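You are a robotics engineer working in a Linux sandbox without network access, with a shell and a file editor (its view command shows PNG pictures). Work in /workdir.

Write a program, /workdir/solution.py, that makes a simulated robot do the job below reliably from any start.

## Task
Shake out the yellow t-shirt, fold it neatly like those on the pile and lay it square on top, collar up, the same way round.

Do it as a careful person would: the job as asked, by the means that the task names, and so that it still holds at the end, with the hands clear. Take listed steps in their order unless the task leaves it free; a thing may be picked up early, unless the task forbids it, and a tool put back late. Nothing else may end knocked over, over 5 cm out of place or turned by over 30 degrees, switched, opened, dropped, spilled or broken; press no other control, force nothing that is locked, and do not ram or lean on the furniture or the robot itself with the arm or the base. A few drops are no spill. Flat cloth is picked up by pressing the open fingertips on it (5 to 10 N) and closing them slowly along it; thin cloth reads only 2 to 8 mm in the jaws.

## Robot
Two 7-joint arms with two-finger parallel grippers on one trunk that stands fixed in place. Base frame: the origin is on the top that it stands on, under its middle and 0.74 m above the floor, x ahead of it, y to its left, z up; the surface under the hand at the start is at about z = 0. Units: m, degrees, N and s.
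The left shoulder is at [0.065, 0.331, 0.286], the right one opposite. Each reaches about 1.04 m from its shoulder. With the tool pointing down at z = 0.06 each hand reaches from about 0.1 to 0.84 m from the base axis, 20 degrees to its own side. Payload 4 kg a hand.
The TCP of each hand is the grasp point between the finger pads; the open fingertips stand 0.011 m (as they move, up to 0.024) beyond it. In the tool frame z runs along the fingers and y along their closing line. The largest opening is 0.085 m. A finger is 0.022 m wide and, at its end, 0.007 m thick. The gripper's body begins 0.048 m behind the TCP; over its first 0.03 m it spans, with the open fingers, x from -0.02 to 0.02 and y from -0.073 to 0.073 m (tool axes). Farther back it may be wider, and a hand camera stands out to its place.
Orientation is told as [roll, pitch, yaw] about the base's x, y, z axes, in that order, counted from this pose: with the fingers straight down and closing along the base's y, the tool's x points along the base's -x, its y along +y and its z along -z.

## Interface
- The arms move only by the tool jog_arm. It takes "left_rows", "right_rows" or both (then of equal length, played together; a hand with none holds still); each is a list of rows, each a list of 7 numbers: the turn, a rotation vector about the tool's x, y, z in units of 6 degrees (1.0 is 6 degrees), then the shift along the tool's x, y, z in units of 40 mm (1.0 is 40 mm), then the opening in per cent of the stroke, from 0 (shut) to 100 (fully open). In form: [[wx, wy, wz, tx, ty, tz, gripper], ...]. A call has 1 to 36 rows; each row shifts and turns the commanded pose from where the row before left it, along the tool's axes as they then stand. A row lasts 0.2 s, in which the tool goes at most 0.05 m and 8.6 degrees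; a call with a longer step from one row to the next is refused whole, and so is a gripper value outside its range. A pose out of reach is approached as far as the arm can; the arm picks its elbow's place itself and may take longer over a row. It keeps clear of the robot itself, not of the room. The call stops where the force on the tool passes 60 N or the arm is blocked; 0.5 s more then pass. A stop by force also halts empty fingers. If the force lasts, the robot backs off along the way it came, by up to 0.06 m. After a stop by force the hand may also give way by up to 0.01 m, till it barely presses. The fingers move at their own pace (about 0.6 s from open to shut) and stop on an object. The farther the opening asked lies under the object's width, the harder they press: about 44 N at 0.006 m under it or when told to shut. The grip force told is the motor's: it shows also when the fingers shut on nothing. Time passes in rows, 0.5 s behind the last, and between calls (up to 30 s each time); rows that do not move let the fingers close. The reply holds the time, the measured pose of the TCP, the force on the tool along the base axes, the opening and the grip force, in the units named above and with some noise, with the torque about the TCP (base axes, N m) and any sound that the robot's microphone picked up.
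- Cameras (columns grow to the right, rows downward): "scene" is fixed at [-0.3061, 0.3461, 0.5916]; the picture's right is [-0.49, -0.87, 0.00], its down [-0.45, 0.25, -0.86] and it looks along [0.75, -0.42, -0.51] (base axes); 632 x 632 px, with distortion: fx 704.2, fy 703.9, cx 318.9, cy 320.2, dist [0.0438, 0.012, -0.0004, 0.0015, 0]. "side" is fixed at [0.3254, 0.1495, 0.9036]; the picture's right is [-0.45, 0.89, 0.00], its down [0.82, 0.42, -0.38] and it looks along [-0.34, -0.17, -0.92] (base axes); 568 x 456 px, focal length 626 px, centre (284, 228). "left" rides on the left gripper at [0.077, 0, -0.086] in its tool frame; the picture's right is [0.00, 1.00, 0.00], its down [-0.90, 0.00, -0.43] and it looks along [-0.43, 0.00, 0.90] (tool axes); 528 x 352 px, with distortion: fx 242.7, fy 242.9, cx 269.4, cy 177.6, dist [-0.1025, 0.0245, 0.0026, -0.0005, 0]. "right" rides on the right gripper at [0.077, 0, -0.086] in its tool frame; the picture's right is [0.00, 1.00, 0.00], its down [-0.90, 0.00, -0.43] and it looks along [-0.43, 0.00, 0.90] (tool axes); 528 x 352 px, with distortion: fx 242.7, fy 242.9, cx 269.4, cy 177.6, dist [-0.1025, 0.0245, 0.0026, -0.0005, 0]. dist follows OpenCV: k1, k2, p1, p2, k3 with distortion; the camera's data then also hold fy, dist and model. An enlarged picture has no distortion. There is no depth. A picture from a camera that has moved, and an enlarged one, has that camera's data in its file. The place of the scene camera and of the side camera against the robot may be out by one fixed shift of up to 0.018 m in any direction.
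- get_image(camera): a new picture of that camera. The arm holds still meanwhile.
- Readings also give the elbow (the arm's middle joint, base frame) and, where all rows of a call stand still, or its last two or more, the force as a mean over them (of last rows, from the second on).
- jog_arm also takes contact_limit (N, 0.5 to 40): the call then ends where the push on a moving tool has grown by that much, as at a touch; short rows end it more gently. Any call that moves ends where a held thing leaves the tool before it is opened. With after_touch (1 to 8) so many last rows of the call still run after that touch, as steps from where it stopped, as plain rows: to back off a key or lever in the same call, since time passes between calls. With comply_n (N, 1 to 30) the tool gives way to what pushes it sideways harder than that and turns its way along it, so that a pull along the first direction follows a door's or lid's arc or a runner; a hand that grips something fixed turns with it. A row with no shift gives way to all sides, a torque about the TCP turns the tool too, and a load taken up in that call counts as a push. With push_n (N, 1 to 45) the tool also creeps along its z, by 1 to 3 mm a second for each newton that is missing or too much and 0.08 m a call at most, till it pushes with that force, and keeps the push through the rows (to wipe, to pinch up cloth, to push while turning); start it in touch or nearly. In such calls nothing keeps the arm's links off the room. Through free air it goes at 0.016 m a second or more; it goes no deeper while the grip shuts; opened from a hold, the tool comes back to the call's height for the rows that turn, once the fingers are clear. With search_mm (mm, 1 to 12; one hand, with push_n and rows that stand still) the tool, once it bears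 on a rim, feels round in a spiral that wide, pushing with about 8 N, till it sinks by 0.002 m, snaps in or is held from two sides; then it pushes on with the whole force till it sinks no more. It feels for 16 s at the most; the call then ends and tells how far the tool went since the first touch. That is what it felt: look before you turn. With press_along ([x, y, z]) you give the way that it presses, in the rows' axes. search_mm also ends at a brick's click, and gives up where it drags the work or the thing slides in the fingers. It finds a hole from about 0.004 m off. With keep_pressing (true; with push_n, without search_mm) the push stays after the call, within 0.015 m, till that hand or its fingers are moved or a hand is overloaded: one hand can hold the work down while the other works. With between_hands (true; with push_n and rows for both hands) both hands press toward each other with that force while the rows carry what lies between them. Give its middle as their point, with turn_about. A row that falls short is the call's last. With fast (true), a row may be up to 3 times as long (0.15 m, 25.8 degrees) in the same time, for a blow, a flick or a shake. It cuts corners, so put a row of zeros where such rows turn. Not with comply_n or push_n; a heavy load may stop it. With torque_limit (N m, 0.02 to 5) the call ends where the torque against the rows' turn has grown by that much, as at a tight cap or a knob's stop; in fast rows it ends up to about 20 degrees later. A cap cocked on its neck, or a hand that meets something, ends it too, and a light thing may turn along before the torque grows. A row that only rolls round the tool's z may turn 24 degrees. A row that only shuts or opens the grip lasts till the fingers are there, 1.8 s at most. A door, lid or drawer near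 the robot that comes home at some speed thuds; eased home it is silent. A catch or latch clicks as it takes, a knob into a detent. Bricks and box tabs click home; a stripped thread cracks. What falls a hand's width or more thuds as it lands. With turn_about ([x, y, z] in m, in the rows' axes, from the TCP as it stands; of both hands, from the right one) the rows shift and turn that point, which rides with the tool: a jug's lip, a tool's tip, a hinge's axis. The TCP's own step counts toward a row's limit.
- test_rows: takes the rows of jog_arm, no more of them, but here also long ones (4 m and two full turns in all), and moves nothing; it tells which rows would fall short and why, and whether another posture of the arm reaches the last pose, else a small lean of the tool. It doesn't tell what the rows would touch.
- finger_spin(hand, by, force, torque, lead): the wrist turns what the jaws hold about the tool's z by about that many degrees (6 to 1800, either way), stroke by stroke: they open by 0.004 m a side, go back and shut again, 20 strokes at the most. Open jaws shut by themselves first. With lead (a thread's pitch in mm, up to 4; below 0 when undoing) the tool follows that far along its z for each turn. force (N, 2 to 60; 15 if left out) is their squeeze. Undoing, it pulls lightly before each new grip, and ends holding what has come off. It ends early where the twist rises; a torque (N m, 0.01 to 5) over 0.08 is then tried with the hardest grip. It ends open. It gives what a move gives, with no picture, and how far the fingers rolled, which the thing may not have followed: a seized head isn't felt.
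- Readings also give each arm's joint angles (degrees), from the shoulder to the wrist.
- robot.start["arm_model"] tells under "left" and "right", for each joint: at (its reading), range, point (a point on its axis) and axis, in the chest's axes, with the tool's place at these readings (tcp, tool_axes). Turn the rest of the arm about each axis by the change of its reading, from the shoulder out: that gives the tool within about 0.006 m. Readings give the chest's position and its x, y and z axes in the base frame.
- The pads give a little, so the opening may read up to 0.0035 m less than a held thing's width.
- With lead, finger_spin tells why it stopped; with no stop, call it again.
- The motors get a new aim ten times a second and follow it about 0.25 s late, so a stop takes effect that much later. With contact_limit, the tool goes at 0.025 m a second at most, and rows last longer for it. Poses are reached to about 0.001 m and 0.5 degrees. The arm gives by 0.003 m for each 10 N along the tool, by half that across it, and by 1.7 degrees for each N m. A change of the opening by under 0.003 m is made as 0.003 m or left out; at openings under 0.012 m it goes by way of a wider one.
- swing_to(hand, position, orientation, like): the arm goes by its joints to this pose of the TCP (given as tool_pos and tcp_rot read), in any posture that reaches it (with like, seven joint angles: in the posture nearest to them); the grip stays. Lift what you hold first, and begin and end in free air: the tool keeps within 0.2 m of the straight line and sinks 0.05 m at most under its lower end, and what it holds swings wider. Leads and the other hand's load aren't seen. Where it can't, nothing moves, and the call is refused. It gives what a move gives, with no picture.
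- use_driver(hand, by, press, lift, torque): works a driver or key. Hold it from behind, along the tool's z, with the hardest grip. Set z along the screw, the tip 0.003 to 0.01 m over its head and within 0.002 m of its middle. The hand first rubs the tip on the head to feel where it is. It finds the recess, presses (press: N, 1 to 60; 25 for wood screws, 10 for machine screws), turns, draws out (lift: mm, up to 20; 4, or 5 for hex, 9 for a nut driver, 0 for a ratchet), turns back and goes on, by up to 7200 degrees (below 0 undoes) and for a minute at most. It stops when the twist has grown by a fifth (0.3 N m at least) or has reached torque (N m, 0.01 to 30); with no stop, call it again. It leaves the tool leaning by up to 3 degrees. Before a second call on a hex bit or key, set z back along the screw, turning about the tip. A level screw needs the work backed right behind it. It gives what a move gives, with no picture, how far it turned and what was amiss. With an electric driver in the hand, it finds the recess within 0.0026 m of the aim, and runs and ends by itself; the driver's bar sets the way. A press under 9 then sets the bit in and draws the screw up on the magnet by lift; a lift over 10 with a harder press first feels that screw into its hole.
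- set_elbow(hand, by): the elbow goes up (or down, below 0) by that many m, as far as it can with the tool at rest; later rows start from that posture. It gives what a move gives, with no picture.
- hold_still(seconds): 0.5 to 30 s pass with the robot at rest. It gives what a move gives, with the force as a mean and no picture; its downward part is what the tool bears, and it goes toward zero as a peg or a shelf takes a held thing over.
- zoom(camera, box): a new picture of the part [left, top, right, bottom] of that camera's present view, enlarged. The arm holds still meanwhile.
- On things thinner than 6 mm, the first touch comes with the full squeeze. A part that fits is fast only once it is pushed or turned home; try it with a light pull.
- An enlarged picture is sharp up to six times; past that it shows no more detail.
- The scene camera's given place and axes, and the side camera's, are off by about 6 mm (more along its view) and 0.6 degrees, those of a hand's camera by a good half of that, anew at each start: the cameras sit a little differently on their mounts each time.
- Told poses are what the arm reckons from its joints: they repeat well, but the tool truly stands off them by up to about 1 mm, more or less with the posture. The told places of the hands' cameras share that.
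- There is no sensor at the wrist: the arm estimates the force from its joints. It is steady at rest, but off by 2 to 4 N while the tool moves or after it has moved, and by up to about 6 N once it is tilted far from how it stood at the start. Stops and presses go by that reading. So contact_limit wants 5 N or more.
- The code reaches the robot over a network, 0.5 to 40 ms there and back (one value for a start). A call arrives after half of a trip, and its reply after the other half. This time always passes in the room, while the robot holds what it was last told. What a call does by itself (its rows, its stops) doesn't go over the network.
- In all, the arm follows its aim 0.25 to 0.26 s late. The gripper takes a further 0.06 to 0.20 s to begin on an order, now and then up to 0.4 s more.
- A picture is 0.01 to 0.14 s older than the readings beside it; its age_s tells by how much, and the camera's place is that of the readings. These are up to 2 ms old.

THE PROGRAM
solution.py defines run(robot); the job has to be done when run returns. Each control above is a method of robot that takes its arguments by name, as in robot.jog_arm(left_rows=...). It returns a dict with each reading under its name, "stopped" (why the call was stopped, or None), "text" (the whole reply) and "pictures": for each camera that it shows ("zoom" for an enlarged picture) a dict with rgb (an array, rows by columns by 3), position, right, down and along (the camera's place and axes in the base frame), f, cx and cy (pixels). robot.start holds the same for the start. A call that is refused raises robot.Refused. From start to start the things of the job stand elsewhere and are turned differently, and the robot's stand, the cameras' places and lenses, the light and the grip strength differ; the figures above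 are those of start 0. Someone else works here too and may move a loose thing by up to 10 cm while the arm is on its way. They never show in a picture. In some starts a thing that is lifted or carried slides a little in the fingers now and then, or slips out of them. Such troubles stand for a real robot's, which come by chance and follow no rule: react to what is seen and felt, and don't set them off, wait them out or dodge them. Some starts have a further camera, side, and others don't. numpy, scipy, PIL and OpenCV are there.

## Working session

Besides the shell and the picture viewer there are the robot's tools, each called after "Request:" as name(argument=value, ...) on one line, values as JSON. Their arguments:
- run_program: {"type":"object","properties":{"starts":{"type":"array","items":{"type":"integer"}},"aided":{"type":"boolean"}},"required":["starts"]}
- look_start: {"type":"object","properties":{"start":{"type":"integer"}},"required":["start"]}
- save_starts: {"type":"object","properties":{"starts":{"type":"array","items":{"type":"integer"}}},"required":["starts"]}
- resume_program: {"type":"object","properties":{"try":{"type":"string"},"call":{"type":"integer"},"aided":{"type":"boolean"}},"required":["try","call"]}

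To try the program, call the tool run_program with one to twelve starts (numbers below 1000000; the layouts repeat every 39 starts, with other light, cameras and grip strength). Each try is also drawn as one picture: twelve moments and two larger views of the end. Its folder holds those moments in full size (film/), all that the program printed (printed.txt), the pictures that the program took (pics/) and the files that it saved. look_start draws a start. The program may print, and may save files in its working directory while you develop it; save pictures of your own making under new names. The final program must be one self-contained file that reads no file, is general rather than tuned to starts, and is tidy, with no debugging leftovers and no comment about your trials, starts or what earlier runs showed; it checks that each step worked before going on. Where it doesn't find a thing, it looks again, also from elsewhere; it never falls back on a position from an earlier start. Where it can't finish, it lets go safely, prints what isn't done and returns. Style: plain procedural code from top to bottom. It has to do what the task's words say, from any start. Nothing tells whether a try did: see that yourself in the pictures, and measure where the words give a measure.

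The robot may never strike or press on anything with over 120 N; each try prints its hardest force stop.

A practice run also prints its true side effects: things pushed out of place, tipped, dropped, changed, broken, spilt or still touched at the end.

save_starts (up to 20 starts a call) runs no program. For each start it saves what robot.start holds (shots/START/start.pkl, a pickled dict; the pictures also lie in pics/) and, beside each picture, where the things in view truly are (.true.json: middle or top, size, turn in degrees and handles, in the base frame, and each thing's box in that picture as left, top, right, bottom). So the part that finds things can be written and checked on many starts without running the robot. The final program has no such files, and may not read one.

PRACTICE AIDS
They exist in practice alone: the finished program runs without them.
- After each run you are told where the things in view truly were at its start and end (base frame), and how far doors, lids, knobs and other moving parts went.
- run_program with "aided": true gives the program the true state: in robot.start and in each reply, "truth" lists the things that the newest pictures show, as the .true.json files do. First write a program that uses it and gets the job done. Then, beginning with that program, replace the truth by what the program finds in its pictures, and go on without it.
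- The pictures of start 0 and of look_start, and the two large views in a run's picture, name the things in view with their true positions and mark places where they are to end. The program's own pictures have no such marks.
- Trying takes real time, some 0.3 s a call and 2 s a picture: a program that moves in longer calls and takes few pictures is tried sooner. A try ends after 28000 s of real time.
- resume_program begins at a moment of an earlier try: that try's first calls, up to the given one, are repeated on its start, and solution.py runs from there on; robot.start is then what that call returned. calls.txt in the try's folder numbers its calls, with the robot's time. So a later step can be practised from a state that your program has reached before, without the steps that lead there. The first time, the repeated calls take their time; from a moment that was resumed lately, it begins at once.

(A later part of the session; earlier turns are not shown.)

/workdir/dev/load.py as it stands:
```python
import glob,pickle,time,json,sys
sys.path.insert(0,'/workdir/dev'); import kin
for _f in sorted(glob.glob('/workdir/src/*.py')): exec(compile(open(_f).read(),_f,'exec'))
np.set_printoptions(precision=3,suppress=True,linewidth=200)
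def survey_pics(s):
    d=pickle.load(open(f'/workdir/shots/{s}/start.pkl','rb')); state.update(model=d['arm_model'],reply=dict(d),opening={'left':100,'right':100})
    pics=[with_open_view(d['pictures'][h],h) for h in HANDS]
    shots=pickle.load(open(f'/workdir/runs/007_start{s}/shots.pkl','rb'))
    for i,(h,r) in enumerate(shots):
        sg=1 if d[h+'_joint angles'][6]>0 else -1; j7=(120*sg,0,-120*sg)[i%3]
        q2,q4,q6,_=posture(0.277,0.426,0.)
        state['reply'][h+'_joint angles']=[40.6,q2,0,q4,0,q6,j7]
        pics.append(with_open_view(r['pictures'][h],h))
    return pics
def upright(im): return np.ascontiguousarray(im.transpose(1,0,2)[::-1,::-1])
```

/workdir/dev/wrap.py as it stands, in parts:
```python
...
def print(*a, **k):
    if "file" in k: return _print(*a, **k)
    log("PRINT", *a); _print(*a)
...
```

```bash
cd /workdir && ls runs | tail -40; for s in 4 30; do echo == $s; cut -c1-260 runs/013_start$s/log.txt; done
```

```text
011_start13
011_start16
011_start17
011_start2
011_start22
011_start24
011_start4
011_start5
011_start7
011_start8
012_start0
012_start12
012_start17
012_start19
012_start22
012_start23
012_start27
012_start3
012_start30
012_start4
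012_start8
012_start9
013_start10
013_start11
013_start16
013_start17
013_start2
013_start22
013_start24
013_start30
013_start4
013_start5
013_start7
013_start8
014_start11
014_start24
014_start25
014_start26
014_start29
014_start4
== 4
   34   27 #14 marks [0.049 0.026 0.015 0.025]
   34   27 #14 pile {'frame': array([ 0.345, -0.272,  0.   ]), 'size': array([0.232, 0.208]), 'height': np.float64(0.05800000000000002)} {'centre': [0.347, -0.27, 0.052], 'yaw': -90.0}
   41   34 #18 felt 0.056500292431535266
   43   37 #20 marks [0.049 0.028 0.015 0.022]
   43   37 #20 pile {'frame': array([ 0.346, -0.273,  0.   ]), 'size': array([0.234, 0.21 ]), 'height': np.float64(0.056500292431535266)} {'centre': [0.347, -0.27, 0.052], 'yaw': -90.0}
   49   47 #22 VIEW 1 None 1 area 0.028 ([[0.312, 0.269], [0.357, 0.2], [0.337, 0.147], [0.356, 0.326]], [0.462, 0.166, 0.009], 0.17, 0.088)
   49   47 #22 plan [0.]
   61  102 #24 closed l[  0.345   0.325   0.003 123.8  ] F[-0.8, 0.7, 9.1] w7.7/3 e0.02
   61  102 #24 pinched l[  0.345   0.325   0.003 123.8  ] F[-0.8, 0.7, 9.1] w7.7/3 e0.02
   74  225 #29 release l[  0.525   0.444   0.023 149.8  ] F[-0.3, 0.7, 0.3] w4.8/29 e0.03
   77  247 #30 DONE lay_in_line
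   81  252 #32 VIEW 2 lay_in_line 1 area 0.067 ([[0.443, 0.244], [0.278, 0.058], [0.323, 0.103], [0.543, 0.45]], [0.477, 0.286, 0.003], 0.38, 0.039)
   81  253 #32 hem None 
   81  254 #32 plan [0.   0.   0.   0.   0.   0.   0.   0.   0.   0.01]
  100  359 #34 closed l[  0.543   0.465   0.    264.   ] F[-1.0, -0.5, 2.0] w3.5/28 e0.08 r[   0.305    0.084    0.003 -134.   ] F[0.3, 0.0, 6.6] w2.0/29 e0.01
  100  359 #34 pinched l[  0.543   0.465   0.    264.   ] F[-1.0, -0.5, 2.0] w3.5/28 e0.08 r[   0.305    0.084    0.003 -134.   ] F[0.3, 0.0, 6.6] w2.0/29 e0.01
  107  407 #36 stretched 0.523 l[  0.384   0.553   0.479 295.979] F[-0.8, -3.3, -1.9] w3.5/28 e0.04 r[   0.384    0.018    0.477 -101.3  ] F[0.7, 3.8, -1.1] w2.0/30 e0.00
  115  472 #40 release l[  0.574   0.544   0.01  295.9  ] F[0.1, -1.3, -0.8] w3.5/28 e0.10 r[   0.573    0.024    0.012 -101.7  ] F[0.4, 2.5, -0.5] w2.0/30 e0.00
  117  488 #41 DONE lay_by_tips
  122  495 #45 VIEW 3 lay_by_tips 2 area 0.109 ([[0.398, 0.265], [0.561, 0.0], [0.284, 0.188], [0.582, 0.449]], [0.388, 0.447, 0.002], 0.62, 0.043)
  122  495 #45 hem None 
  122  497 #45 plan [0.   0.   0.   0.   0.01 0.   0.   0.   0.   0.01]
  138  572 #47 closed l[  0.538   0.512   0.004 277.5  ] F[-0.9, 1.0, 7.6] w5.9/6 e0.08 r[   0.312    0.2      0.002 -147.   ] F[1.4, 0.7, 4.9] w3.3/30 e0.02
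  138  572 #47 pinched l[  0.538   0.512   0.004 277.5  ] F[-0.9, 1.0, 7.6] w5.9/6 e0.08 r[   0.312    0.2      0.002 -147.   ] F[1.4, 0.7, 4.9] w3.3/30 e0.02
  143  612 #49 stretched 0.409 l[  0.364   0.516   0.477 312.722] F[0.5, -2.3, -0.7] w3.5/30 e0.03 r[   0.364    0.096    0.477 -110.412] F[1.3, 3.9, -1.7] w3.3/30 e0.01
  152  695 #53 release l[  0.175   0.51    0.013 313.391] F[-0.1, -2.5, 0.2] w3.5/29 e0.07 r[   0.174    0.101    0.013 -110.5  ] F[0.9, 0.5, -1.0] w3.3/30 e0.01
  155  710 #54 DONE lay_by_tips
  164  768 #60 set_elbow left
  168  787 #63 VIEW 4 lay_by_tips 4 area 0.164 ([[0.578, 0.46], [0.533, 0.114], [0.149, 0.094], [0.249, 0.509]], [0.117, 0.377, 0.002], 0.89, 0.033)
  168  788 #63 hem (array([0.535, 0.131, 0.575, 0.463]), '0.334') 
  168  788 #63 fit [[0, -1], [1, 1]] [  0.565   0.294 172.45 ] 0.028
  168  788 #63 plan [0. 0. 0. 0. 0. 0. 0. 0. 0. 0.]
  176  834 #66 closed l[ 0.546  0.448  0.002 83.2  ] F[-0.2, 0.0, 5.8] w7.7/4 e0.00 r[  0.508   0.156   0.003 -96.9  ] F[2.7, -1.7, 2.2] w3.3/30 e0.01
  176  834 #66 pinched l[ 0.546  0.448  0.002 83.2  ] F[-0.2, 0.0, 5.8] w7.7/4 e0.00 r[  0.508   0.156   0.003 -96.9  ] F[2.7, -1.7, 2.2] w3.3/30 e0.01
  182  872 #68 stretched 0.300 l[  0.204   0.205   0.543 150.101] F[1.4, 0.5, -2.6] w3.5/27 e0.09 r[  0.475   0.05    0.543 -29.96 ] F[0.2, 0.5, -2.0] w3.3/30 e0.02
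  183  881 #70 set_elbow left
  195  960 #73 release l[  0.321   0.393   0.013 149.9  ] F[0.9, 0.6, 1.1] w3.5/27 e0.02 r[  0.58    0.246   0.012 -30.145] F[0.7, 0.1, -2.4] w3.3/30 e0.02
  197  971 #74 DONE lay_by_hem
  208  983 #80 VIEW 5 lay_by_hem 3 area 0.174 ([[0.32, 0.423], [0.622, 0.248], [0.502, -0.127], [0.14, 0.078]], [0.223, -0.066, 0.002], 0.95, 0.026)
  208  984 #80 hem (array([0.622, 0.24 , 0.326, 0.418]), '0.345') 
  208  984 #80 fit [[0, -1], [1, 1]] [  0.469   0.329 239.639] 0.011
  208  984 #80 plan [0. 0. 0. 0. 0. 0. 0. 0. 0.]
  213  988 #82 HAS MOVED
  213  988 #82 PRINT trying again: the shirt has been moved
  213  988 #82 let go l[  0.604   0.224   0.119 239.6  ] F[-0.5, 0.3, -0.6] w42.9/0 e0.02 r[   0.505   -0.118    0.121 -120.5  ] F[0.5, 0.3, -1.2] w43.6/0 e0.01
  222  996 #88 VIEW 6 again 2 area 0.173 ([[0.32, 0.423], [0.622, 0.248], [0.502, -0.127], [0.14, 0.078]], [0.223, -0.066, 0.002], 0.95, 0.026)
  222  996 #88 fit [[0, -1], [1, 1]] [  0.468   0.328 239.119] 0.010
  222  996 #88 fit [[0.0, -1.0], [1.0, 0.105]] [  0.478   0.33  248.579] 0.059
  222  997 #88 plan [0. 0. 0. 0. 0. 0. 0. 0. 0.]
  229 1014 #91 closed l[  0.584   0.234   0.002 238.9  ] F[2.6, -2.1, 3.4] w3.5/18 e0.02 r[   0.488   -0.106    0.002 -121.001] F[1.6, -1.8, 4.0] w3.3/9 e0.02
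  229 1014 #91 pinched l[  0.584   0.234   0.002 238.9  ] F[2.6, -2.1, 3.4] w3.5/18 e0.02 r[   0.488   -0.106    0.002 -121.001] F[1.6, -1.8, 4.0] w3.3/9 e0.02
  231 1032 #92 release l[  0.509   0.276   0.012 239.3  ] F[0.7, 0.2, 0.0] w3.5/18 e0.02 r[   0.255    0.029    0.013 -120.5  ] F[0.6, 0.2, -0.7] w3.3/8 e0.01
  234 1044 #93 DONE fold_side
  239 1051 #97 VIEW 7 fold_side 2 area 0.130 ([[0.326, 0.424], [0.501, 0.315], [0.237, 0.034], [0.142, 0.079]], [0.224, -0.065, 0.002], 0.73, 0.026)
  239 1051 #97 fit [[0, -1], [1, 1]] [  0.444   0.348 238.179] 0.041
  239 1051 #97 fit [[0.0, -1.0], [1.0, 0.105]] [  0.469   0.334 239.539] 0.010
  239 1051 #97 plan [0.01 0.01 0.01 0.   0.   0.   0.   0.   0.  ]
  245 1070 #100 closed l[  0.341   0.383   0.002 239.7  ] F[-2.0, 2.1, 10.3] w3.3/12 e0.01 r[   0.114    0.088    0.004 -120.6  ] F[-1.8, 0.9, 7.4] w3.3/29 e0.01
  245 1070 #100 pinched l[  0.341   0.383   0.002 239.7  ] F[-2.0, 2.1, 10.3] w3.3/12 e0.01 r[   0.114    0.088    0.004 -120.6  ] F[-1.8, 0.9, 7.4] w3.3/29 e0.01
  247 1084 #101 release l[  0.393   0.353   0.011 239.3  ] F[0.0, -0.7, 1.0] w3.3/11 e0.02 r[   0.243    0.007    0.011 -120.4  ] F[0.0, 0.1, 0.2] w3.3/30 e0.00
  249 1102 #102 DONE fold_side
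  255 1108 #106 VIEW 8 fold_side 2 area 0.097 ([[0.416, 0.369], [0.5, 0.316], [0.246, 0.025], [0.246, 0.003]], [0.23, -0.067, 0.002], 0.55, 0.032)
  255 1108 #106 fit [[0.0, -1.0], [1.0, 0.105]] [  0.493   0.322 239.939] 0.043
  255 1108 #106 fit [[0.0, -0.105], [1.0, 0.105]] [  0.469   0.336 240.339] 0.008
  255 1108 #106 plan [0.03 0.01 0.01 0.01 0.01 0.01 0.01 0.01 0.01]
  262 1130 #109 closed l[  0.386   0.353   0.004 150.4  ] F[0.5, 1.4, 9.8] w3.5/30 e0.02 r[   0.529    0.273    0.005 -209.768] F[0.9, 1.5, 3.9] w2.9/8 e0.01
  262 1130 #109 pinched l[  0.386   0.353   0.004 150.4  ] F[0.5, 1.4, 9.8] w3.5/30 e0.02 r[   0.529    0.273    0.005 -209.768] F[0.9, 1.5, 3.9] w2.9/8 e0.01
  266 1164 #110 release l[  0.182   0.003   0.021 150.102] F[-1.0, 0.8, 0.5] w3.5/30 e0.02 r[   0.327   -0.08     0.022 -209.824] F[-0.7, 0.5, -1.1] w2.9/8 e0.02
  269 1183 #111 DONE fold_hem
  272 1187 #113 VIEW 9 fold_hem 1 area 0.047 ([[0.176, -0.037], [0.278, -0.087], [0.248, 0.026], [0.247, 0.004]], [0.235, -0.066, 0.002], 0.29, 0.042)
  272 1187 #113 fit [[0.0, -0.105], [1.0, 0.105]] [  0.439   0.214 231.639] 0.132
  272 1187 #113 fit [[0.23, -0.105], [1.0, 0.105]] [  0.459   0.337 242.599] 0.017
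  276 1191 #115 marks [0.047 0.036 0.015 0.026]
  277 1194 #117 marks [0.044 0.036 0.015 0.025]
  280 1197 #119 marks [0.044 0.037 0.016 0.025]
  288 1205 #124 marks [0.046 0.036 0.018 0.027]
  295 1213 #128 marks [0.059 0.038 0.016 0.033]
  295 1213 #128 pile {'frame': array([ 0.346, -0.273,  0.   ]), 'size': array([0.234, 0.208]), 'height': np.float64(0.056500292431535266)} {'centre': [0.347, -0.27, 0.052], 'yaw': -90.0}
  295 1213 #128 sides [ 0.228 -0.106  0.451  0.102] size [0.223 0.208]
  295 1214 #128 plan [0.01 0.01 0.01 0.01 0.01 0.01 0.01 0.01 0.01 0.01 0.01 0.01 0.01]
  302 1251 #131 closed l[  0.193  -0.002   0.007 152.898] F[1.1, -3.1, 15.8] w4.4/30 e0.01 r[   0.336   -0.072    0.007 -207.468] F[-1.8, -3.5, 15.9] w7.3/6 e0.05
  302 1251 #131 pinched l[  0.193  -0.002   0.007 152.898] F[1.1, -3.1, 15.8] w4.4/30 e0.01 r[   0.336   -0.072    0.007 -207.468] F[-1.8, -3.5, 15.9] w7.3/6 e0.05
  308 1344 #134 set_elbow right
  312 1395 #138 release l[ 0.427 -0.193  0.08  89.696] F[-1.5, -0.4, -0.9] w4.4/30 e0.03 r[   0.426   -0.353    0.079 -269.997] F[-0.3, 0.4, -1.6] w6.8/4 e0.07
  315 1425 #139 DONE stack
  320 1431 #141 VIEW 10 stack 1 area 0.051 ([[0.456, -0.199], [0.473, -0.313], [0.311, -0.299], [0.264, -0.164]], [0.339, -0.325, 0.117], 0.31, 0.131)
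  320 1431 #141 sides [-0.129 -0.097  0.123  0.105] size [0.252 0.202]
  320 1431 #141 CHECK a part of the shirt sticks out
  320 1433 #142 TRUTH {'name': 'yellow t-shirt', 'centre': [0.312, -0.276, 0.075], 'corners': [[0.258, -0.382, 0.076], [0.473, -0.37, 0.063], [0.468, -0.158, 0.065], [0.194, -0.163, 0.038]], 'top_z': 0.131, 'own_corners': [[0.456, -0.199, 0.073], [0.473, -0.31
  320 1433 #142 END
== 30
   37   31 #14 marks [0.022 0.048 0.029 0.01 ]
   37   31 #14 pile {'frame': array([ 0.823,  0.053, 90.   ]), 'size': array([0.232, 0.208]), 'height': np.float64(0.05800000000000002)} {'centre': [0.82, 0.047, 0.052], 'yaw': 0.0}
   44   39 #18 felt 0.060429754152212446
   47   42 #20 marks [0.023 0.057 0.024 0.018]
   47   42 #20 pile {'frame': array([ 0.822,  0.052, 90.   ]), 'size': array([0.23 , 0.208]), 'height': np.float64(0.060429754152212446)} {'centre': [0.82, 0.047, 0.052], 'yaw': 0.0}
   54   54 #22 VIEW 1 None 1 area 0.031 ([[0.316, 0.015], [0.385, 0.06], [0.438, 0.039], [0.259, 0.06]], [0.42, 0.165, 0.009], 0.17, 0.088)
   54   54 #22 plan [0.]
   70  103 #25 closed r[   0.255    0.053    0.003 -145.101] F[-1.0, -2.6, 8.6] w6.8/7 e0.03
   70  103 #25 pinched r[   0.255    0.053    0.003 -145.101] F[-1.0, -2.6, 8.6] w6.8/7 e0.03
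   72  152 #27 STOPPED jog_arm stopped in row 10 (left hand): the arm was blocked (upper arm on something outside); the commanded pose is now the measured one [([0.2568, 0.2405, 0.3585], [0.7, 0.7, -0.4]), ([0.2515, -0.2287, 0.3746], [-0.6, -0.9, -1.5])]
   75  152 #27 PRINT trying again: the arm was stopped: stopped in row 10 (left hand): the arm was blocked (upper arm on something outside); the commanded pose is now the measured one
   75  152 #27 let go l[ 0.257  0.241  0.348 36.1  ] F[0.7, 0.7, -0.4] w85.1/0 e0.01 r[   0.252   -0.228    0.351 -180.2  ] F[-0.6, -0.9, -1.5] w6.4/6 e0.01
   79  183 #30 STOPPED jog_arm stopped in row 3 (left hand): the arm was blocked (upper arm on something outside); the commanded pose is now the measured one [([0.2576, 0.239, 0.3779], [0.5, 0.8, -0.4]), ([0.2521, -0.228, 0.3739], [-0.8, -0.1, -1.7])]
   80  183 #30 PRINT starting over: the arm was stopped: stopped in row 3 (left hand): the arm was blocked (upper arm on something outside); the commanded pose is now the measured one
   80  183 #30 let go l[ 0.258  0.239  0.357 35.801] F[0.5, 0.8, -0.4] w51.3/0 e0.01 r[   0.252   -0.228    0.35  -180.   ] F[-0.8, -0.1, -1.7] w6.4/6 e0.01
   94  291 #36 release r[   0.727   -0.195    0.026 -120.2  ] F[-1.5, -0.5, 0.0] w6.4/6 e0.02
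   97  306 #37 DONE lay_in_line
  100  310 #39 VIEW 2 lay_in_line 1 area 0.071 ([[0.49, -0.056], [0.364, -0.009], [0.361, 0.023], [0.733, -0.182]], [0.601, 0.02, 0.002], 0.38, 0.048)
  100  310 #39 hem None 
  100  311 #39 plan [0.   0.   0.   0.01 0.01 0.01 0.01 0.01 0.01 0.01]
  115  392 #41 closed l[  0.361   0.015   0.003 158.899] F[-0.4, 0.2, 4.5] w5.5/7 e0.06 r[  0.755  -0.184   0.004 -55.5  ] F[-2.1, -0.5, 4.6] w7.9/8 e0.03
  115  392 #41 pinched l[  0.361   0.015   0.003 158.899] F[-0.4, 0.2, 4.5] w5.5/7 e0.06 r[  0.755  -0.184   0.004 -55.5  ] F[-2.1, -0.5, 4.6] w7.9/8 e0.03
  121  457 #43 NOT HELD l[  0.435   0.251   0.477 106.333] F[0.4, 0.8, -2.5] w5.3/5 e0.02 r[   0.53    -0.284    0.477 -108.255] F[-1.2, 0.4, -0.6] w0.0/20 e0.02
  121  457 #43 PRINT trying again: the cloth is not in the fingers
  121  457 #43 let go l[  0.435   0.251   0.477 106.333] F[0.4, 0.8, -2.5] w5.3/5 e0.02 r[   0.53    -0.284    0.477 -108.255] F[-1.2, 0.4, -0.6] w0.0/20 e0.02
  137  574 #50 release l[  0.265   0.165   0.026 230.   ] F[0.4, 0.5, 0.4] w4.4/4 e0.06
  139  583 #51 DONE lay_in_line
  143  587 #53 VIEW 3 lay_in_line 1 area 0.066 ([[0.719, -0.133], [0.497, -0.123], [0.256, 0.17], [0.701, -0.079]], [0.442, 0.013, 0.002], 0.37, 0.039)
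  143  587 #53 hem None 
  143  588 #53 plan [0.02 0.01 0.01 0.   0.02 0.01 0.   0.   0.   0.01]
  153  623 #55 closed l[  0.264   0.174   0.002 166.8  ] F[0.7, -1.7, 8.6] w4.8/31 e0.04 r[  0.701  -0.114   0.002 -21.9  ] F[-1.8, -0.8, 5.0] w2.9/32 e0.09
  153  623 #55 pinched l[  0.264   0.174   0.002 166.8  ] F[0.7, -1.7, 8.6] w4.8/31 e0.04 r[  0.701  -0.114   0.002 -21.9  ] F[-1.8, -0.8, 5.0] w2.9/32 e0.09
  162  709 #58 stretched 0.593 l[ 0.704  0.033  0.474 29.742] F[-4.8, -0.6, -2.1] w4.4/32 e0.02 r[   0.109   -0.073    0.478 -158.563] F[3.1, 0.0, -1.8] w2.9/32 e0.12
  163  724 #60 set_elbow right
  171  794 #63 set_elbow right
  176  823 #64 release l[ 0.72  -0.155  0.011 30.06 ] F[-1.0, 0.4, 0.4] w4.4/32 e0.02 r[   0.16    -0.253    0.011 -158.621] F[0.0, 0.1, 0.7] w2.9/32 e0.07
  178  838 #65 DONE lay_by_tips
  182  844 #67 set_elbow right
  186  847 #70 VIEW 4 lay_by_tips 2 area 0.107 ([[0.156, -0.261], [0.377, -0.008], [0.725, -0.174], [0.264, 0.051]], [0.55, 0.012, 0.002], 0.59, 0.024)
  186  847 #70 hem None 
  186  849 #70 plan [0.   0.   0.01 0.01 0.01 0.01 0.01 0.01 0.01 0.01]
  208  962 #73 closed l[  0.299   0.031   0.003 103.5  ] F[0.5, -1.1, 6.1] w5.3/5 e0.07 r[   0.722   -0.172   -0.    -174.6  ] F[-1.1, -1.3, 1.8] w3.3/32 e0.01
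  208  962 #73 pinched l[  0.299   0.031   0.003 103.5  ] F[0.5, -1.1, 6.1] w5.3/5 e0.07 r[   0.722   -0.172   -0.    -174.6  ] F[-1.1, -1.3, 1.8] w3.3/32 e0.01
  214 1015 #75 stretched 0.508 l[ 0.437  0.258  0.477 49.161] F[0.7, -3.0, -1.7] w5.3/5 e0.03 r[   0.527   -0.254    0.479 -228.899] F[-1.6, 2.8, -0.8] w2.9/31 e0.02
  223 1082 #79 release l[ 0.249  0.219  0.013 49.448] F[1.0, -1.9, -1.1] w5.3/5 e0.04 r[   0.338   -0.283    0.013 -228.8  ] F[-1.0, 1.1, 0.7] w2.9/32 e0.01
  225 1094 #80 DONE lay_by_tips
  228 1098 #82 VIEW 5 lay_by_tips 1 area 0.133 ([[0.583, 0.211], [0.599, -0.137], [0.314, -0.251], [0.225, 0.25]], [0.347, 0.017, 0.006], 0.72, 0.036)
  228 1098 #82 hem (array([ 0.603, -0.13 ,  0.589,  0.216]), '0.346') 
  228 1098 #82 fit [[0, -1], [1, 1]] [  0.648   0.055 185.777] 0.062
  228 1099 #82 plan [0.   0.   0.01 0.12 0.04 0.01 0.   0.   0.   0.  ]
  235 1106 #85 set_elbow left
  239 1121 #87 closed l[ 0.562  0.195  0.002 92.701] F[2.7, 0.6, 4.3] w2.4/26 e0.04 r[  0.575  -0.11    0.002 -87.7  ] F[1.1, -0.2, 5.1] w2.9/27 e0.05
  239 1121 #87 pinched l[ 0.562  0.195  0.002 92.701] F[2.7, 0.6, 4.3] w2.4/26 e0.04 r[  0.575  -0.11    0.002 -87.7  ] F[1.1, -0.2, 5.1] w2.9/27 e0.05
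  245 1160 #89 stretched 0.323 l[  0.253   0.108   0.542 150.01 ] F[3.3, -1.2, -1.0] w2.4/26 e0.01 r[  0.544  -0.057   0.543 -29.669] F[-3.9, 1.1, -0.4] w2.9/25 e0.04
  254 1222 #93 release l[  0.37    0.299   0.012 149.566] F[1.6, -0.7, -0.9] w2.4/26 e0.04 r[  0.651   0.138   0.012 -29.589] F[-2.2, -0.5, 0.5] w2.9/26 e0.03
  256 1234 #94 DONE lay_by_hem
  265 1245 #99 set_elbow right
  266 1250 #101 STOPPED jog_arm stopped in row 11 (left hand): the arm was blocked (upper arm on something outside); the commanded pose is now the measured one [([0.2521, 0.2216, 0.3153], [0.1, 0.5, 0.3]), ([0.2363, -0.2363, 0.3097], [-1.0, -0.1, 0.0])]
  271 1250 #101 PRINT starting over: the arm was stopped: stopped in row 11 (left hand): the arm was blocked (upper arm on something outside); the commanded pose is now the measured one
  271 1250 #101 let go l[  0.252   0.222   0.304 118.601] F[0.1, 0.5, 0.3] w84.7/0 e0.01 r[  0.236  -0.236   0.299 -41.4  ] F[-1.0, -0.1, 0.0] w85.1/0 e0.02
  285 1266 #110 VIEW 6 lay_by_hem 3 area 0.174 ([[0.369, 0.321], [0.678, 0.151], [0.476, -0.18], [0.202, -0.024]], [0.293, -0.18, 0.002], 0.94, 0.02)
  285 1267 #110 hem (array([0.679, 0.157, 0.371, 0.327]), '0.352') 
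  285 1267 #110 fit [[0, -1], [1, 1]] [  0.524   0.237 241.244] 0.012
  285 1267 #110 plan [0. 0. 0. 0. 0. 0. 0. 0. 0.]
  296 1297 #114 closed l[  0.645   0.145   0.002 241.299] F[1.8, -0.8, 4.4] w3.5/32 e0.06 r[   0.495   -0.2      0.004 -118.8  ] F[1.4, -0.6, 6.5] w3.3/32 e0.02
  296 1297 #114 pinched l[  0.645   0.145   0.002 241.299] F[1.8, -0.8, 4.4] w3.5/32 e0.06 r[   0.495   -0.2      0.004 -118.8  ] F[1.4, -0.6, 6.5] w3.3/32 e0.02
  298 1316 #115 release l[  0.564   0.189   0.013 241.399] F[-0.5, 0.1, -0.4] w3.5/32 e0.06 r[   0.353   -0.126    0.011 -118.8  ] F[-0.9, -1.4, 1.6] w3.3/31 e0.02
  300 1334 #116 DONE fold_side
  308 1345 #120 VIEW 7 fold_side 2 area 0.137 ([[0.369, 0.321], [0.558, 0.218], [0.38, -0.134], [0.202, -0.024]], [0.294, -0.179, 0.002], 0.74, 0.029)
  308 1345 #120 fit [[0, -1], [1, 1]] [  0.498   0.249 237.504] 0.033
  308 1345 #120 fit [[0.0, -1.0], [1.0, 0.104]] [  0.519   0.241 242.044] 0.011
  308 1345 #120 plan [0.01 0.01 0.01 0.   0.   0.   0.   0.   0.  ]
  312 1352 #122 set_elbow right
  320 1377 #125 closed l[  0.378   0.291   0.002 242.1  ] F[-2.8, 0.7, 9.8] w2.9/14 e0.05 r[   0.17    -0.02     0.003 -118.099] F[-2.8, 1.5, 6.4] w3.3/32 e0.05
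  320 1377 #125 pinched l[  0.378   0.291   0.002 242.1  ] F[-2.8, 0.7, 9.8] w2.9/14 e0.05 r[   0.17    -0.02     0.003 -118.099] F[-2.8, 1.5, 6.4] w3.3/32 e0.05
  322 1397 #126 release l[  0.457   0.249   0.012 242.1  ] F[0.3, 1.4, 1.5] w2.9/13 e0.07 r[   0.315   -0.1      0.012 -118.2  ] F[-0.6, -0.8, 1.2] w3.3/32 e0.07
  325 1415 #127 DONE fold_side
  328 1420 #129 VIEW 8 fold_side 1 area 0.094 ([[0.486, 0.257], [0.558, 0.218], [0.403, -0.137], [0.29, -0.087]], [0.294, -0.179, 0.002], 0.54, 0.028)
  328 1420 #129 fit [[0.0, -1.0], [1.0, 0.104]] [  0.553   0.223 240.584] 0.051
  328 1420 #129 fit [[0.0, -0.104], [1.0, 0.104]] [  0.526   0.241 241.784] 0.012
  328 1420 #129 plan [0.01 0.01 0.01 0.01 0.01 0.01 0.01 0.01 0.01]
  336 1448 #132 closed l[  0.442   0.255   0.004 152.099] F[0.2, 2.2, 8.2] w3.3/32 e0.03 r[   0.585    0.177    0.005 -208.216] F[-0.3, 1.1, 4.5] w3.3/32 e0.02
  336 1448 #132 pinched l[  0.442   0.255   0.004 152.099] F[0.2, 2.2, 8.2] w3.3/32 e0.03 r[   0.585    0.177    0.005 -208.216] F[-0.3, 1.1, 4.5] w3.3/32 e0.02
  340 1485 #133 release l[  0.248  -0.098   0.019 151.545] F[0.5, 1.0, 1.5] w3.3/32 e0.03 r[   0.395   -0.177    0.02  -208.468] F[-1.5, -0.2, 0.2] w3.3/32 e0.05
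  342 1504 #134 DONE fold_hem
  346 1509 #136 VIEW 9 fold_hem 1 area 0.048 ([[0.257, -0.151], [0.364, -0.194], [0.403, -0.134], [0.294, -0.086]], [0.297, -0.175, 0.002], 0.28, 0.035)
  346 1509 #136 fit [[0.0, -0.104], [1.0, 0.104]] [  0.499   0.114 233.084] 0.123
  346 1509 #136 fit [[0.23, -0.104], [1.0, 0.104]] [  0.524   0.237 242.304] 0.010
  348 1512 #138 marks [0.025 0.058 0.029 0.013]
  348 1512 #138 pile {'frame': array([ 0.828,  0.049, 90.   ]), 'size': array([0.228, 0.202]), 'height': np.float64(0.060429754152212446)} {'centre': [0.823, 0.045, 0.052], 'yaw': -1.0}
  348 1512 #138 sides [ 0.227 -0.104  0.458  0.103] size [0.23  0.207]
  348 1512 #138 plan [0.02 0.   0.   0.   0.01 0.01 0.05 0.05 0.03 0.01 0.01 0.01 0.01]
  359 1546 #142 closed l[  0.399  -0.178   0.007 151.699] F[-0.5, -1.8, 9.6] w6.4/19 e0.04 r[  0.257  -0.1     0.007 -27.495] F[-4.1, -5.2, 21.0] w6.4/22 e0.00
  359 1546 #142 pinched l[  0.399  -0.178   0.007 151.699] F[-0.5, -1.8, 9.6] w6.4/19 e0.04 r[  0.257  -0.1     0.007 -27.495] F[-4.1, -5.2, 21.0] w6.4/22 e0.00
  369 1652 #148 release l[  0.909   0.127   0.085 179.778] F[-0.1, 1.4, 0.8] w6.4/19 e0.02 r[ 0.748  0.127  0.086 -0.054] F[-1.3, -1.5, 1.3] w5.5/20 e0.06
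  372 1671 #149 DONE stack
  376 1678 #151 VIEW 10 stack 1 area 0.046 ([[0.77, 0.192], [0.892, 0.161], [0.903, 0.087], [0.771, 0.097]], [0.827, 0.148, 0.073], 0.26, 0.105)
  376 1678 #151 sides [-0.091 -0.109  0.131  0.099] size [0.222 0.208]
  376 1678 #151 CHECK the shirt does not lie square on the pile
  376 1679 #152 TRUTH {'name': 'yellow t-shirt', 'centre': [0.832, 0.06, 0.075], 'corners': [[0.93, -0.033, 0.071], [0.907, 0.187, 0.042], [0.72, 0.18, 0.044], [0.734, -0.038, 0.085]], 'top_z': 0.105, 'own_corners': [[0.77, 0.192, 0.066], [0.892, 0.161, 0.085]
  376 1679 #152 END
```

```bash
cd /workdir && cat dev/mock.py; cat dev/views.py; ls dev
```

```text
# kinematic mock with a crude renderer and scripted cloth: catches crashes and reach errors without the simulator
import sys,os,pickle,json,time,numpy as np,cv2
sys.path.insert(0,'/workdir/dev'); import kin
from scipy.spatial.transform import Rotation as Rot
PILES={3:(-0.16,-0.23,-45),9:(-0.16,-0.5,-45),27:(-0.28,-0.04,-90),23:(0.97,0.047,90),30:(0.87,0.047,90),28:(0.613,-0.335,45)}
SHAPE=np.array([[0,.17],[.27,.17],[.28,.22],[.365,.265],[.43,.16],[.468,.05],[.468,-.05],[.43,-.16],[.365,-.265],[.28,-.22],[.27,-.17],[0,-.17]])
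class Robot:
    class Refused(Exception): pass
    def __init__(s,st,g):
        s.G=g; s.start=pickle.load(open(f'/workdir/shots/{st}/start.pkl','rb')); s.M=s.start['arm_model']; s.t=0; s.awake=0
        T={t['name']:t for c in ('left','right','scene') for t in json.load(open(f'/workdir/shots/{st}/pics/000_{c}.true.json'))['things']}
        r=T.get('folded red t-shirt'); s.P=np.array(PILES.get(st) or (*r['centre'][:2],r['yaw']+90),float)
        c=np.array(T['yellow t-shirt']['centre'][:2]); s.poly=c+0.1*g['unit'](np.arange(0,360,30)); s.own=np.tile(c,(4,1)); s.neck=c; s.z=0.02
        s.q={h:np.array(s.start[h+'_joint angles']) for h in s.M}; s.g={h:0.085 for h in s.M}
        s.c={h:kin.fk(s.M[h],s.q[h])[:2] for h in s.M}; s.rays={}; s.cam={h:s.start['pictures'][h] for h in s.M}
        s.start=dict(s.rep(),arm_model=s.M,pictures={h:s.render(h) for h in s.M})
    def render(s,h):
        G=s.G; p=dict(s.cam[h]); c,R=s.c[h]; a=np.arctan2(.43,.9); C=np.array([[0,1,0],[-np.cos(a),0,-np.sin(a)],[-np.sin(a),0,np.cos(a)]])@R.T
        p.update(position=c+R@[0.077,0,-0.086],right=C[0],down=C[1],along=C[2])
        if h not in s.rays:
            uv=np.float32(np.indices((352,528))[::-1].reshape(2,-1).T); K=np.array([[p['f'],0,p['cx']],[0,p['fy'],p['cy']],[0,0,1]])
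            s.rays[h]=np.c_[cv2.undistortPoints(uv[:,None],K,np.array(p['dist']))[:,0],np.ones(len(uv))]
        d=s.rays[h]@C; d[:,2]=np.minimum(d[:,2],-1e-3)
        hit=lambda z:p['position'][:2]+d[:,:2]*((z-p['position'][2])/d[:,2])[:,None]
        L=G['local'](s.P,hit(0)); im=np.tile(np.uint8([110,65,35]),(len(d),1)); im[L[:,0]>0.4]=(150,130,105)
        im[(L[:,0]<0.386)&(L[:,0]>-0.44)&(L[:,1]<0.99)&(L[:,1]>-0.31)]=(80,100,125)
        L=G['local'](s.P,hit(0.055)); m=(np.abs(L[:,0])<0.114)&(np.abs(L[:,1])<0.102); im[m]=(150,60,50); im[m&(np.abs(np.hypot(L[:,0]-0.105,L[:,1])-0.055)<0.003)]=(135,54,45)
        M=cv2.fillPoly(np.zeros((1300,1300),np.uint8),[np.int32((s.poly+1.3)/0.002)],1); k=np.clip((hit(s.z)+1.3)/0.002,0,1299).astype(int); im[M[k[:,1],k[:,0]]>0]=(190,135,35)
        p['rgb']=im.reshape(352,528,3); return p
    def truth(s): return [dict(name='yellow t-shirt',own_corners=np.c_[s.own,np.zeros(4)].round(3).tolist(),neck=[*s.neck.round(3),0],lies_open=0,top_z=0)]
    def rep(s):
        r={'t':round(s.t,1),'text':'','stopped':None,'chest position':[0,0,0.2858],'truth':s.truth()}
        for h in s.M:
            p,R,pts,_=kin.fk(s.M[h],s.q[h]); r[h+'_tool_pos']=p.tolist(); r[h+'_tcp_rot']=Rot.from_matrix(R@kin.R0).as_euler('xyz',degrees=True).tolist()
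            r[h+'_joint angles']=s.q[h].tolist(); r[h+'_grip_width']=max(s.g[h],0.004); r[h+'_elbow']=pts[3].tolist(); r[h+'_wrist_force']=0; r[h+'_grip_force']=0
        return r
    def jog_arm(s,left_rows=None,right_rows=None,fast=False,**kw):
        R_={h:r for h,r in (('left',left_rows),('right',right_rows)) if r is not None}; n=len(next(iter(R_.values()))); assert 1<=n<=36 and all(len(r)==n for r in R_.values()); stop=None; said=set()
        if 'contact_limit' in kw: n=1; stop='touch'; R_={h:[[*((0.3 if len(R_)==2 else 1)*np.array(r[0][:6])),r[0][6]]] for h,r in R_.items()}
        for i in range(n):
            for h,rows in R_.items():
                p,R=s.c[h]; w=np.array(rows[i]); k=3 if fast else 1
                assert np.linalg.norm(w[:3])*6<=8.6*k and np.linalg.norm(w[3:6])*0.04<=0.05*k and 0<=w[6]<=100,w
                p=p+R@w[3:6]*0.04; R=R@Rot.from_rotvec(w[:3]*6,degrees=True).as_matrix(); q=s.q[h].copy(); q[[2,4]]*=0.85
                s.q[h],e=kin.ik(s.M[h],q,p,R); s.g[h]=w[6]*0.00085; s.c[h]=(p,R)
                if e>0.004 and h not in said: print('MOCK short',s.t,h,p.round(2),s.q[h].round()); said.add(h)
            G=s.G; A={}
            for h in s.M:
                p,R,pts,_=kin.fk(s.M[h],s.q[h]); A[h]=np.vstack([np.linspace(pts[1],pts[3],5),np.linspace(pts[3],pts[5],4),np.linspace(pts[5],p-0.08*R[:,2],4),p+R@[0.07,0,-0.086],p+R@[0.06,0,-0.17]])
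                wall=0.40-G['local'](s.P,A[h][3:,:2])[:,0].max()-0.045; post=G['gap_to_line'](A[h],np.array([-0.035,0,0.1]),np.array([-0.15,0,0.85])).min()-0.07
                if min(wall,post)<0.015 and 'w' not in said: print('MOCK wall/post',s.t,h,round(wall,3),round(post,3),p.round(2)); said.add('w')
            gap=np.linalg.norm(A['left'][:,None]-A['right'],axis=-1).min()-0.095
            if gap<0.02 and 'a' not in said: print('MOCK arms',s.t,round(gap,3),s.c['left'][0].round(2),s.c['right'][0].round(2)); said.add('a')
        if 'push_n' in kw:
            for h in R_:
                p,R=s.c[h]; p=p-[0,0,0.009]; s.c[h]=(p,R); s.q[h]=kin.ik(s.M[h],s.q[h],p,R)[0]
        s.t+=0.5+0.2*n
        if min(s.g.values())==0: s.awake+=0.5+0.2*n
        return dict(s.rep(),stopped=stop)
    def swing_to(s,hand,position,orientation,like):
        R=Rot.from_euler('xyz',orientation,degrees=True).as_matrix()@kin.R0
        s.q[hand],e=kin.ik(s.M[hand],like,np.array(position),R); s.c[hand]=(np.array(position),R); s.t+=5
        if e>0.004 or np.abs(s.q[hand]-like).max()>15: print('MOCK swing',hand,position,e,s.q[hand].round(),np.round(like))
        return s.rep()
    def get_image(s,camera): return {'pictures':{camera:s.render(camera if camera in s.M else 'left')},'truth':s.truth()}
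    def zoom(s,camera,box): p=s.render(camera); return {'pictures':{'zoom':p}}
    def hold_still(s,seconds): return s.rep()
    def set_elbow(s,hand,by): print('MOCK elbow',s.t,hand); return s.rep()
def script(g,R):
    placed,st=g['placed'],g['state']; rel=g['release']; S={'n':0,'hem':None,'front':False}
    def release(hands,onward,*a,**k):
        import inspect; names=[f.function for f in inspect.stack()]; P=np.array([g['where'](h)[:2] for h in hands]); fr=np.r_[P.mean(0),g['bearing'](-np.array(onward))]; R.z=0.004
        if 'lay_in_line' in names:
            R.poly=placed(fr,[[-.02,0],[.2,.06],[.48,0],[.2,-.06]]); S['hem']=None
        elif 'lay_by_tips' in names:
            R.poly=placed(fr,[[-.01,.25],[.06,.17],[.32,.17],[.32,-.17],[.06,-.17],[-.01,-.25]]); S['hem']=(placed(fr,[[.32,-.17],[.32,.17]]),np.r_[placed(fr,[[.32,0]])[0],fr[2]+180])
        elif 'lay_by_hem' in names:
            S['f']=fr=np.r_[placed(fr,[[-0.03,0]])[0],fr[2]]; R.poly=placed(fr,SHAPE); S['hem']=(placed(fr,[[0,.17],[0,-.17]]),fr); S['n']=0
        elif 'fold_over' in names:
            L=g['local'](S['f'],R.poly); S['n']+=1; mid=g['local'](S['f'],P.mean(0)+np.array(onward)*-9)
            if S['n']<3: L[:,1]=np.minimum(L[:,1],.103) if mid[1]>0 else np.maximum(L[:,1],-.103)
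            else: L[:,0]=np.maximum(L[:,0],.23)
            R.poly=placed(S['f'],L)
        else:
            R.poly=placed(fr,[[-.04,.1],[.19,.1],[.19,-.1],[-.04,-.1]]); R.z=0.075; S['front']=True; print('placed',len(hands),'hands',g['local'](R.P,R.poly).round(3).tolist())
        rel(hands,onward,*a,**k)
    g['release']=release; g['find_hem']=lambda v,h:S['hem']; g['shows_front']=lambda v:S['front']
if __name__=='__main__':
  src=open('/workdir/solution.py').read()
  for st in map(int,sys.argv[1:]):
    os.makedirs(f'/tmp/mock_start{st}',exist_ok=True); os.chdir(f'/tmp/mock_start{st}'); t=time.time(); print('== start',st)
    g={}; exec(compile(src,'/workdir/solution.py','exec'),g); R=Robot(st,g); script(g,R); g['run'](R); print('sim time',round(R.t),'holding',round(R.awake),'real',round(time.time()-t))
# contact sheet of top views: python3 dev/views.py out run_dir [run_dir...]
import sys, glob, pickle
exec(open("dev/load.py").read())
def load_view(f):
    d = pickle.load(open(f, "rb"))
    for p in d["pictures"]: p["open"] = np.float32(p["open"])
    return d
def tile(d, half=0.36, px=300, label=""):
    places = grid([*d["middle"], -90], half, 2 * half / px)[::-1]   # x up, y left
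    places = np.ascontiguousarray(places)
    img, _ = top_view(d["pictures"], places, d["height"])
    t = d["truth"].get("yellow t-shirt")
    def pix(p):
        q = local(np.r_[d["middle"], -90], np.array(p[:2]))
        return int((q[0] + half) / (2 * half) * px), int((half - q[1]) / (2 * half) * px)
    img = np.ascontiguousarray(img)
    if t:
        for c, col in zip(t["own_corners"], [(255, 0, 0), (0, 0, 255), (0, 255, 255), (255, 0, 255)]):
            cv2.circle(img, pix(c), 4, col, 1)
        cv2.circle(img, pix(t["neck"]), 4, (255, 255, 255), 1)
    cv2.putText(img, label, (2, 12), 0, 0.42, (255, 255, 255), 1)
    return img
def make_view(d):
    state.update({k: v for k, v in d["room"].items()}); state["pile"] = d["pile"]
    places = grid([*d["middle"], 0], 0.45, CELL)
    colours, _, outline, mask = shirt_patch(d["pictures"], places, d["height"], 7)
    return {"pictures": d["pictures"], "places": places, "colours": colours, "mask": mask, "height": d["height"],
            "outline": places[outline[:, 1], outline[:, 0]], "depth": depth_inside(mask, CELL)}
if __name__ == "__main__":
    rows = []
    cols = int(sys.argv[2]); px = int(sys.argv[3])
    tiles = []
    for r in sys.argv[4:]:
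        fs = sorted(glob.glob(r + "/view*.pkl")) if not r.endswith(".pkl") else [r]
        for f in fs:
            d = load_view(f)
            tiles.append(tile(d, px=px, label="%s v%s %s #%d" % (f.split("start")[-1].split("/")[0], f[-6:-4], d["tag"], d["call"])))
        if not r.endswith(".pkl"):
            while len(tiles) % cols: tiles.append(np.zeros_like(tiles[0]))
    while len(tiles) % cols: tiles.append(np.zeros_like(tiles[0]))
    sheet = np.vstack([np.hstack(tiles[i:i + cols]) for i in range(0, len(tiles), cols)])
    cv2.imwrite(sys.argv[1], sheet[..., ::-1])
b1.py
b2.py
base.py
e1.py
e2.py
e3.py
e4.py
e5.py
e6.py
e7.py
fitik.py
geo.py
kin.py
load.py
mock.py
mont.py
o1.py
o10.py
o11.py
o2.py
o3.py
o4.py
o5.py
o6.py
o7.py
o8.py
o9.py
sheet.py
sol_survey.py
t1.py
t10.py
t11.py
t2.py
t3.py
t4.py
t5.py
t6.py
t7.py
t8.py
t9.py
views.py
wrap.py
```

```bash
cd /workdir && python3 dev/views.py v/a.png 11 180 runs/013_start{2,4,5,7,8,10} && python3 dev/views.py v/b.png 11 180 runs/013_start{11,16,17,22,24,30}; python3 -c "
from PIL import Image
for f in 'ab': print(Image.open('v/%s.png'%f).size)"
```

```text
(1980, 1260)
(1980, 1800)
```

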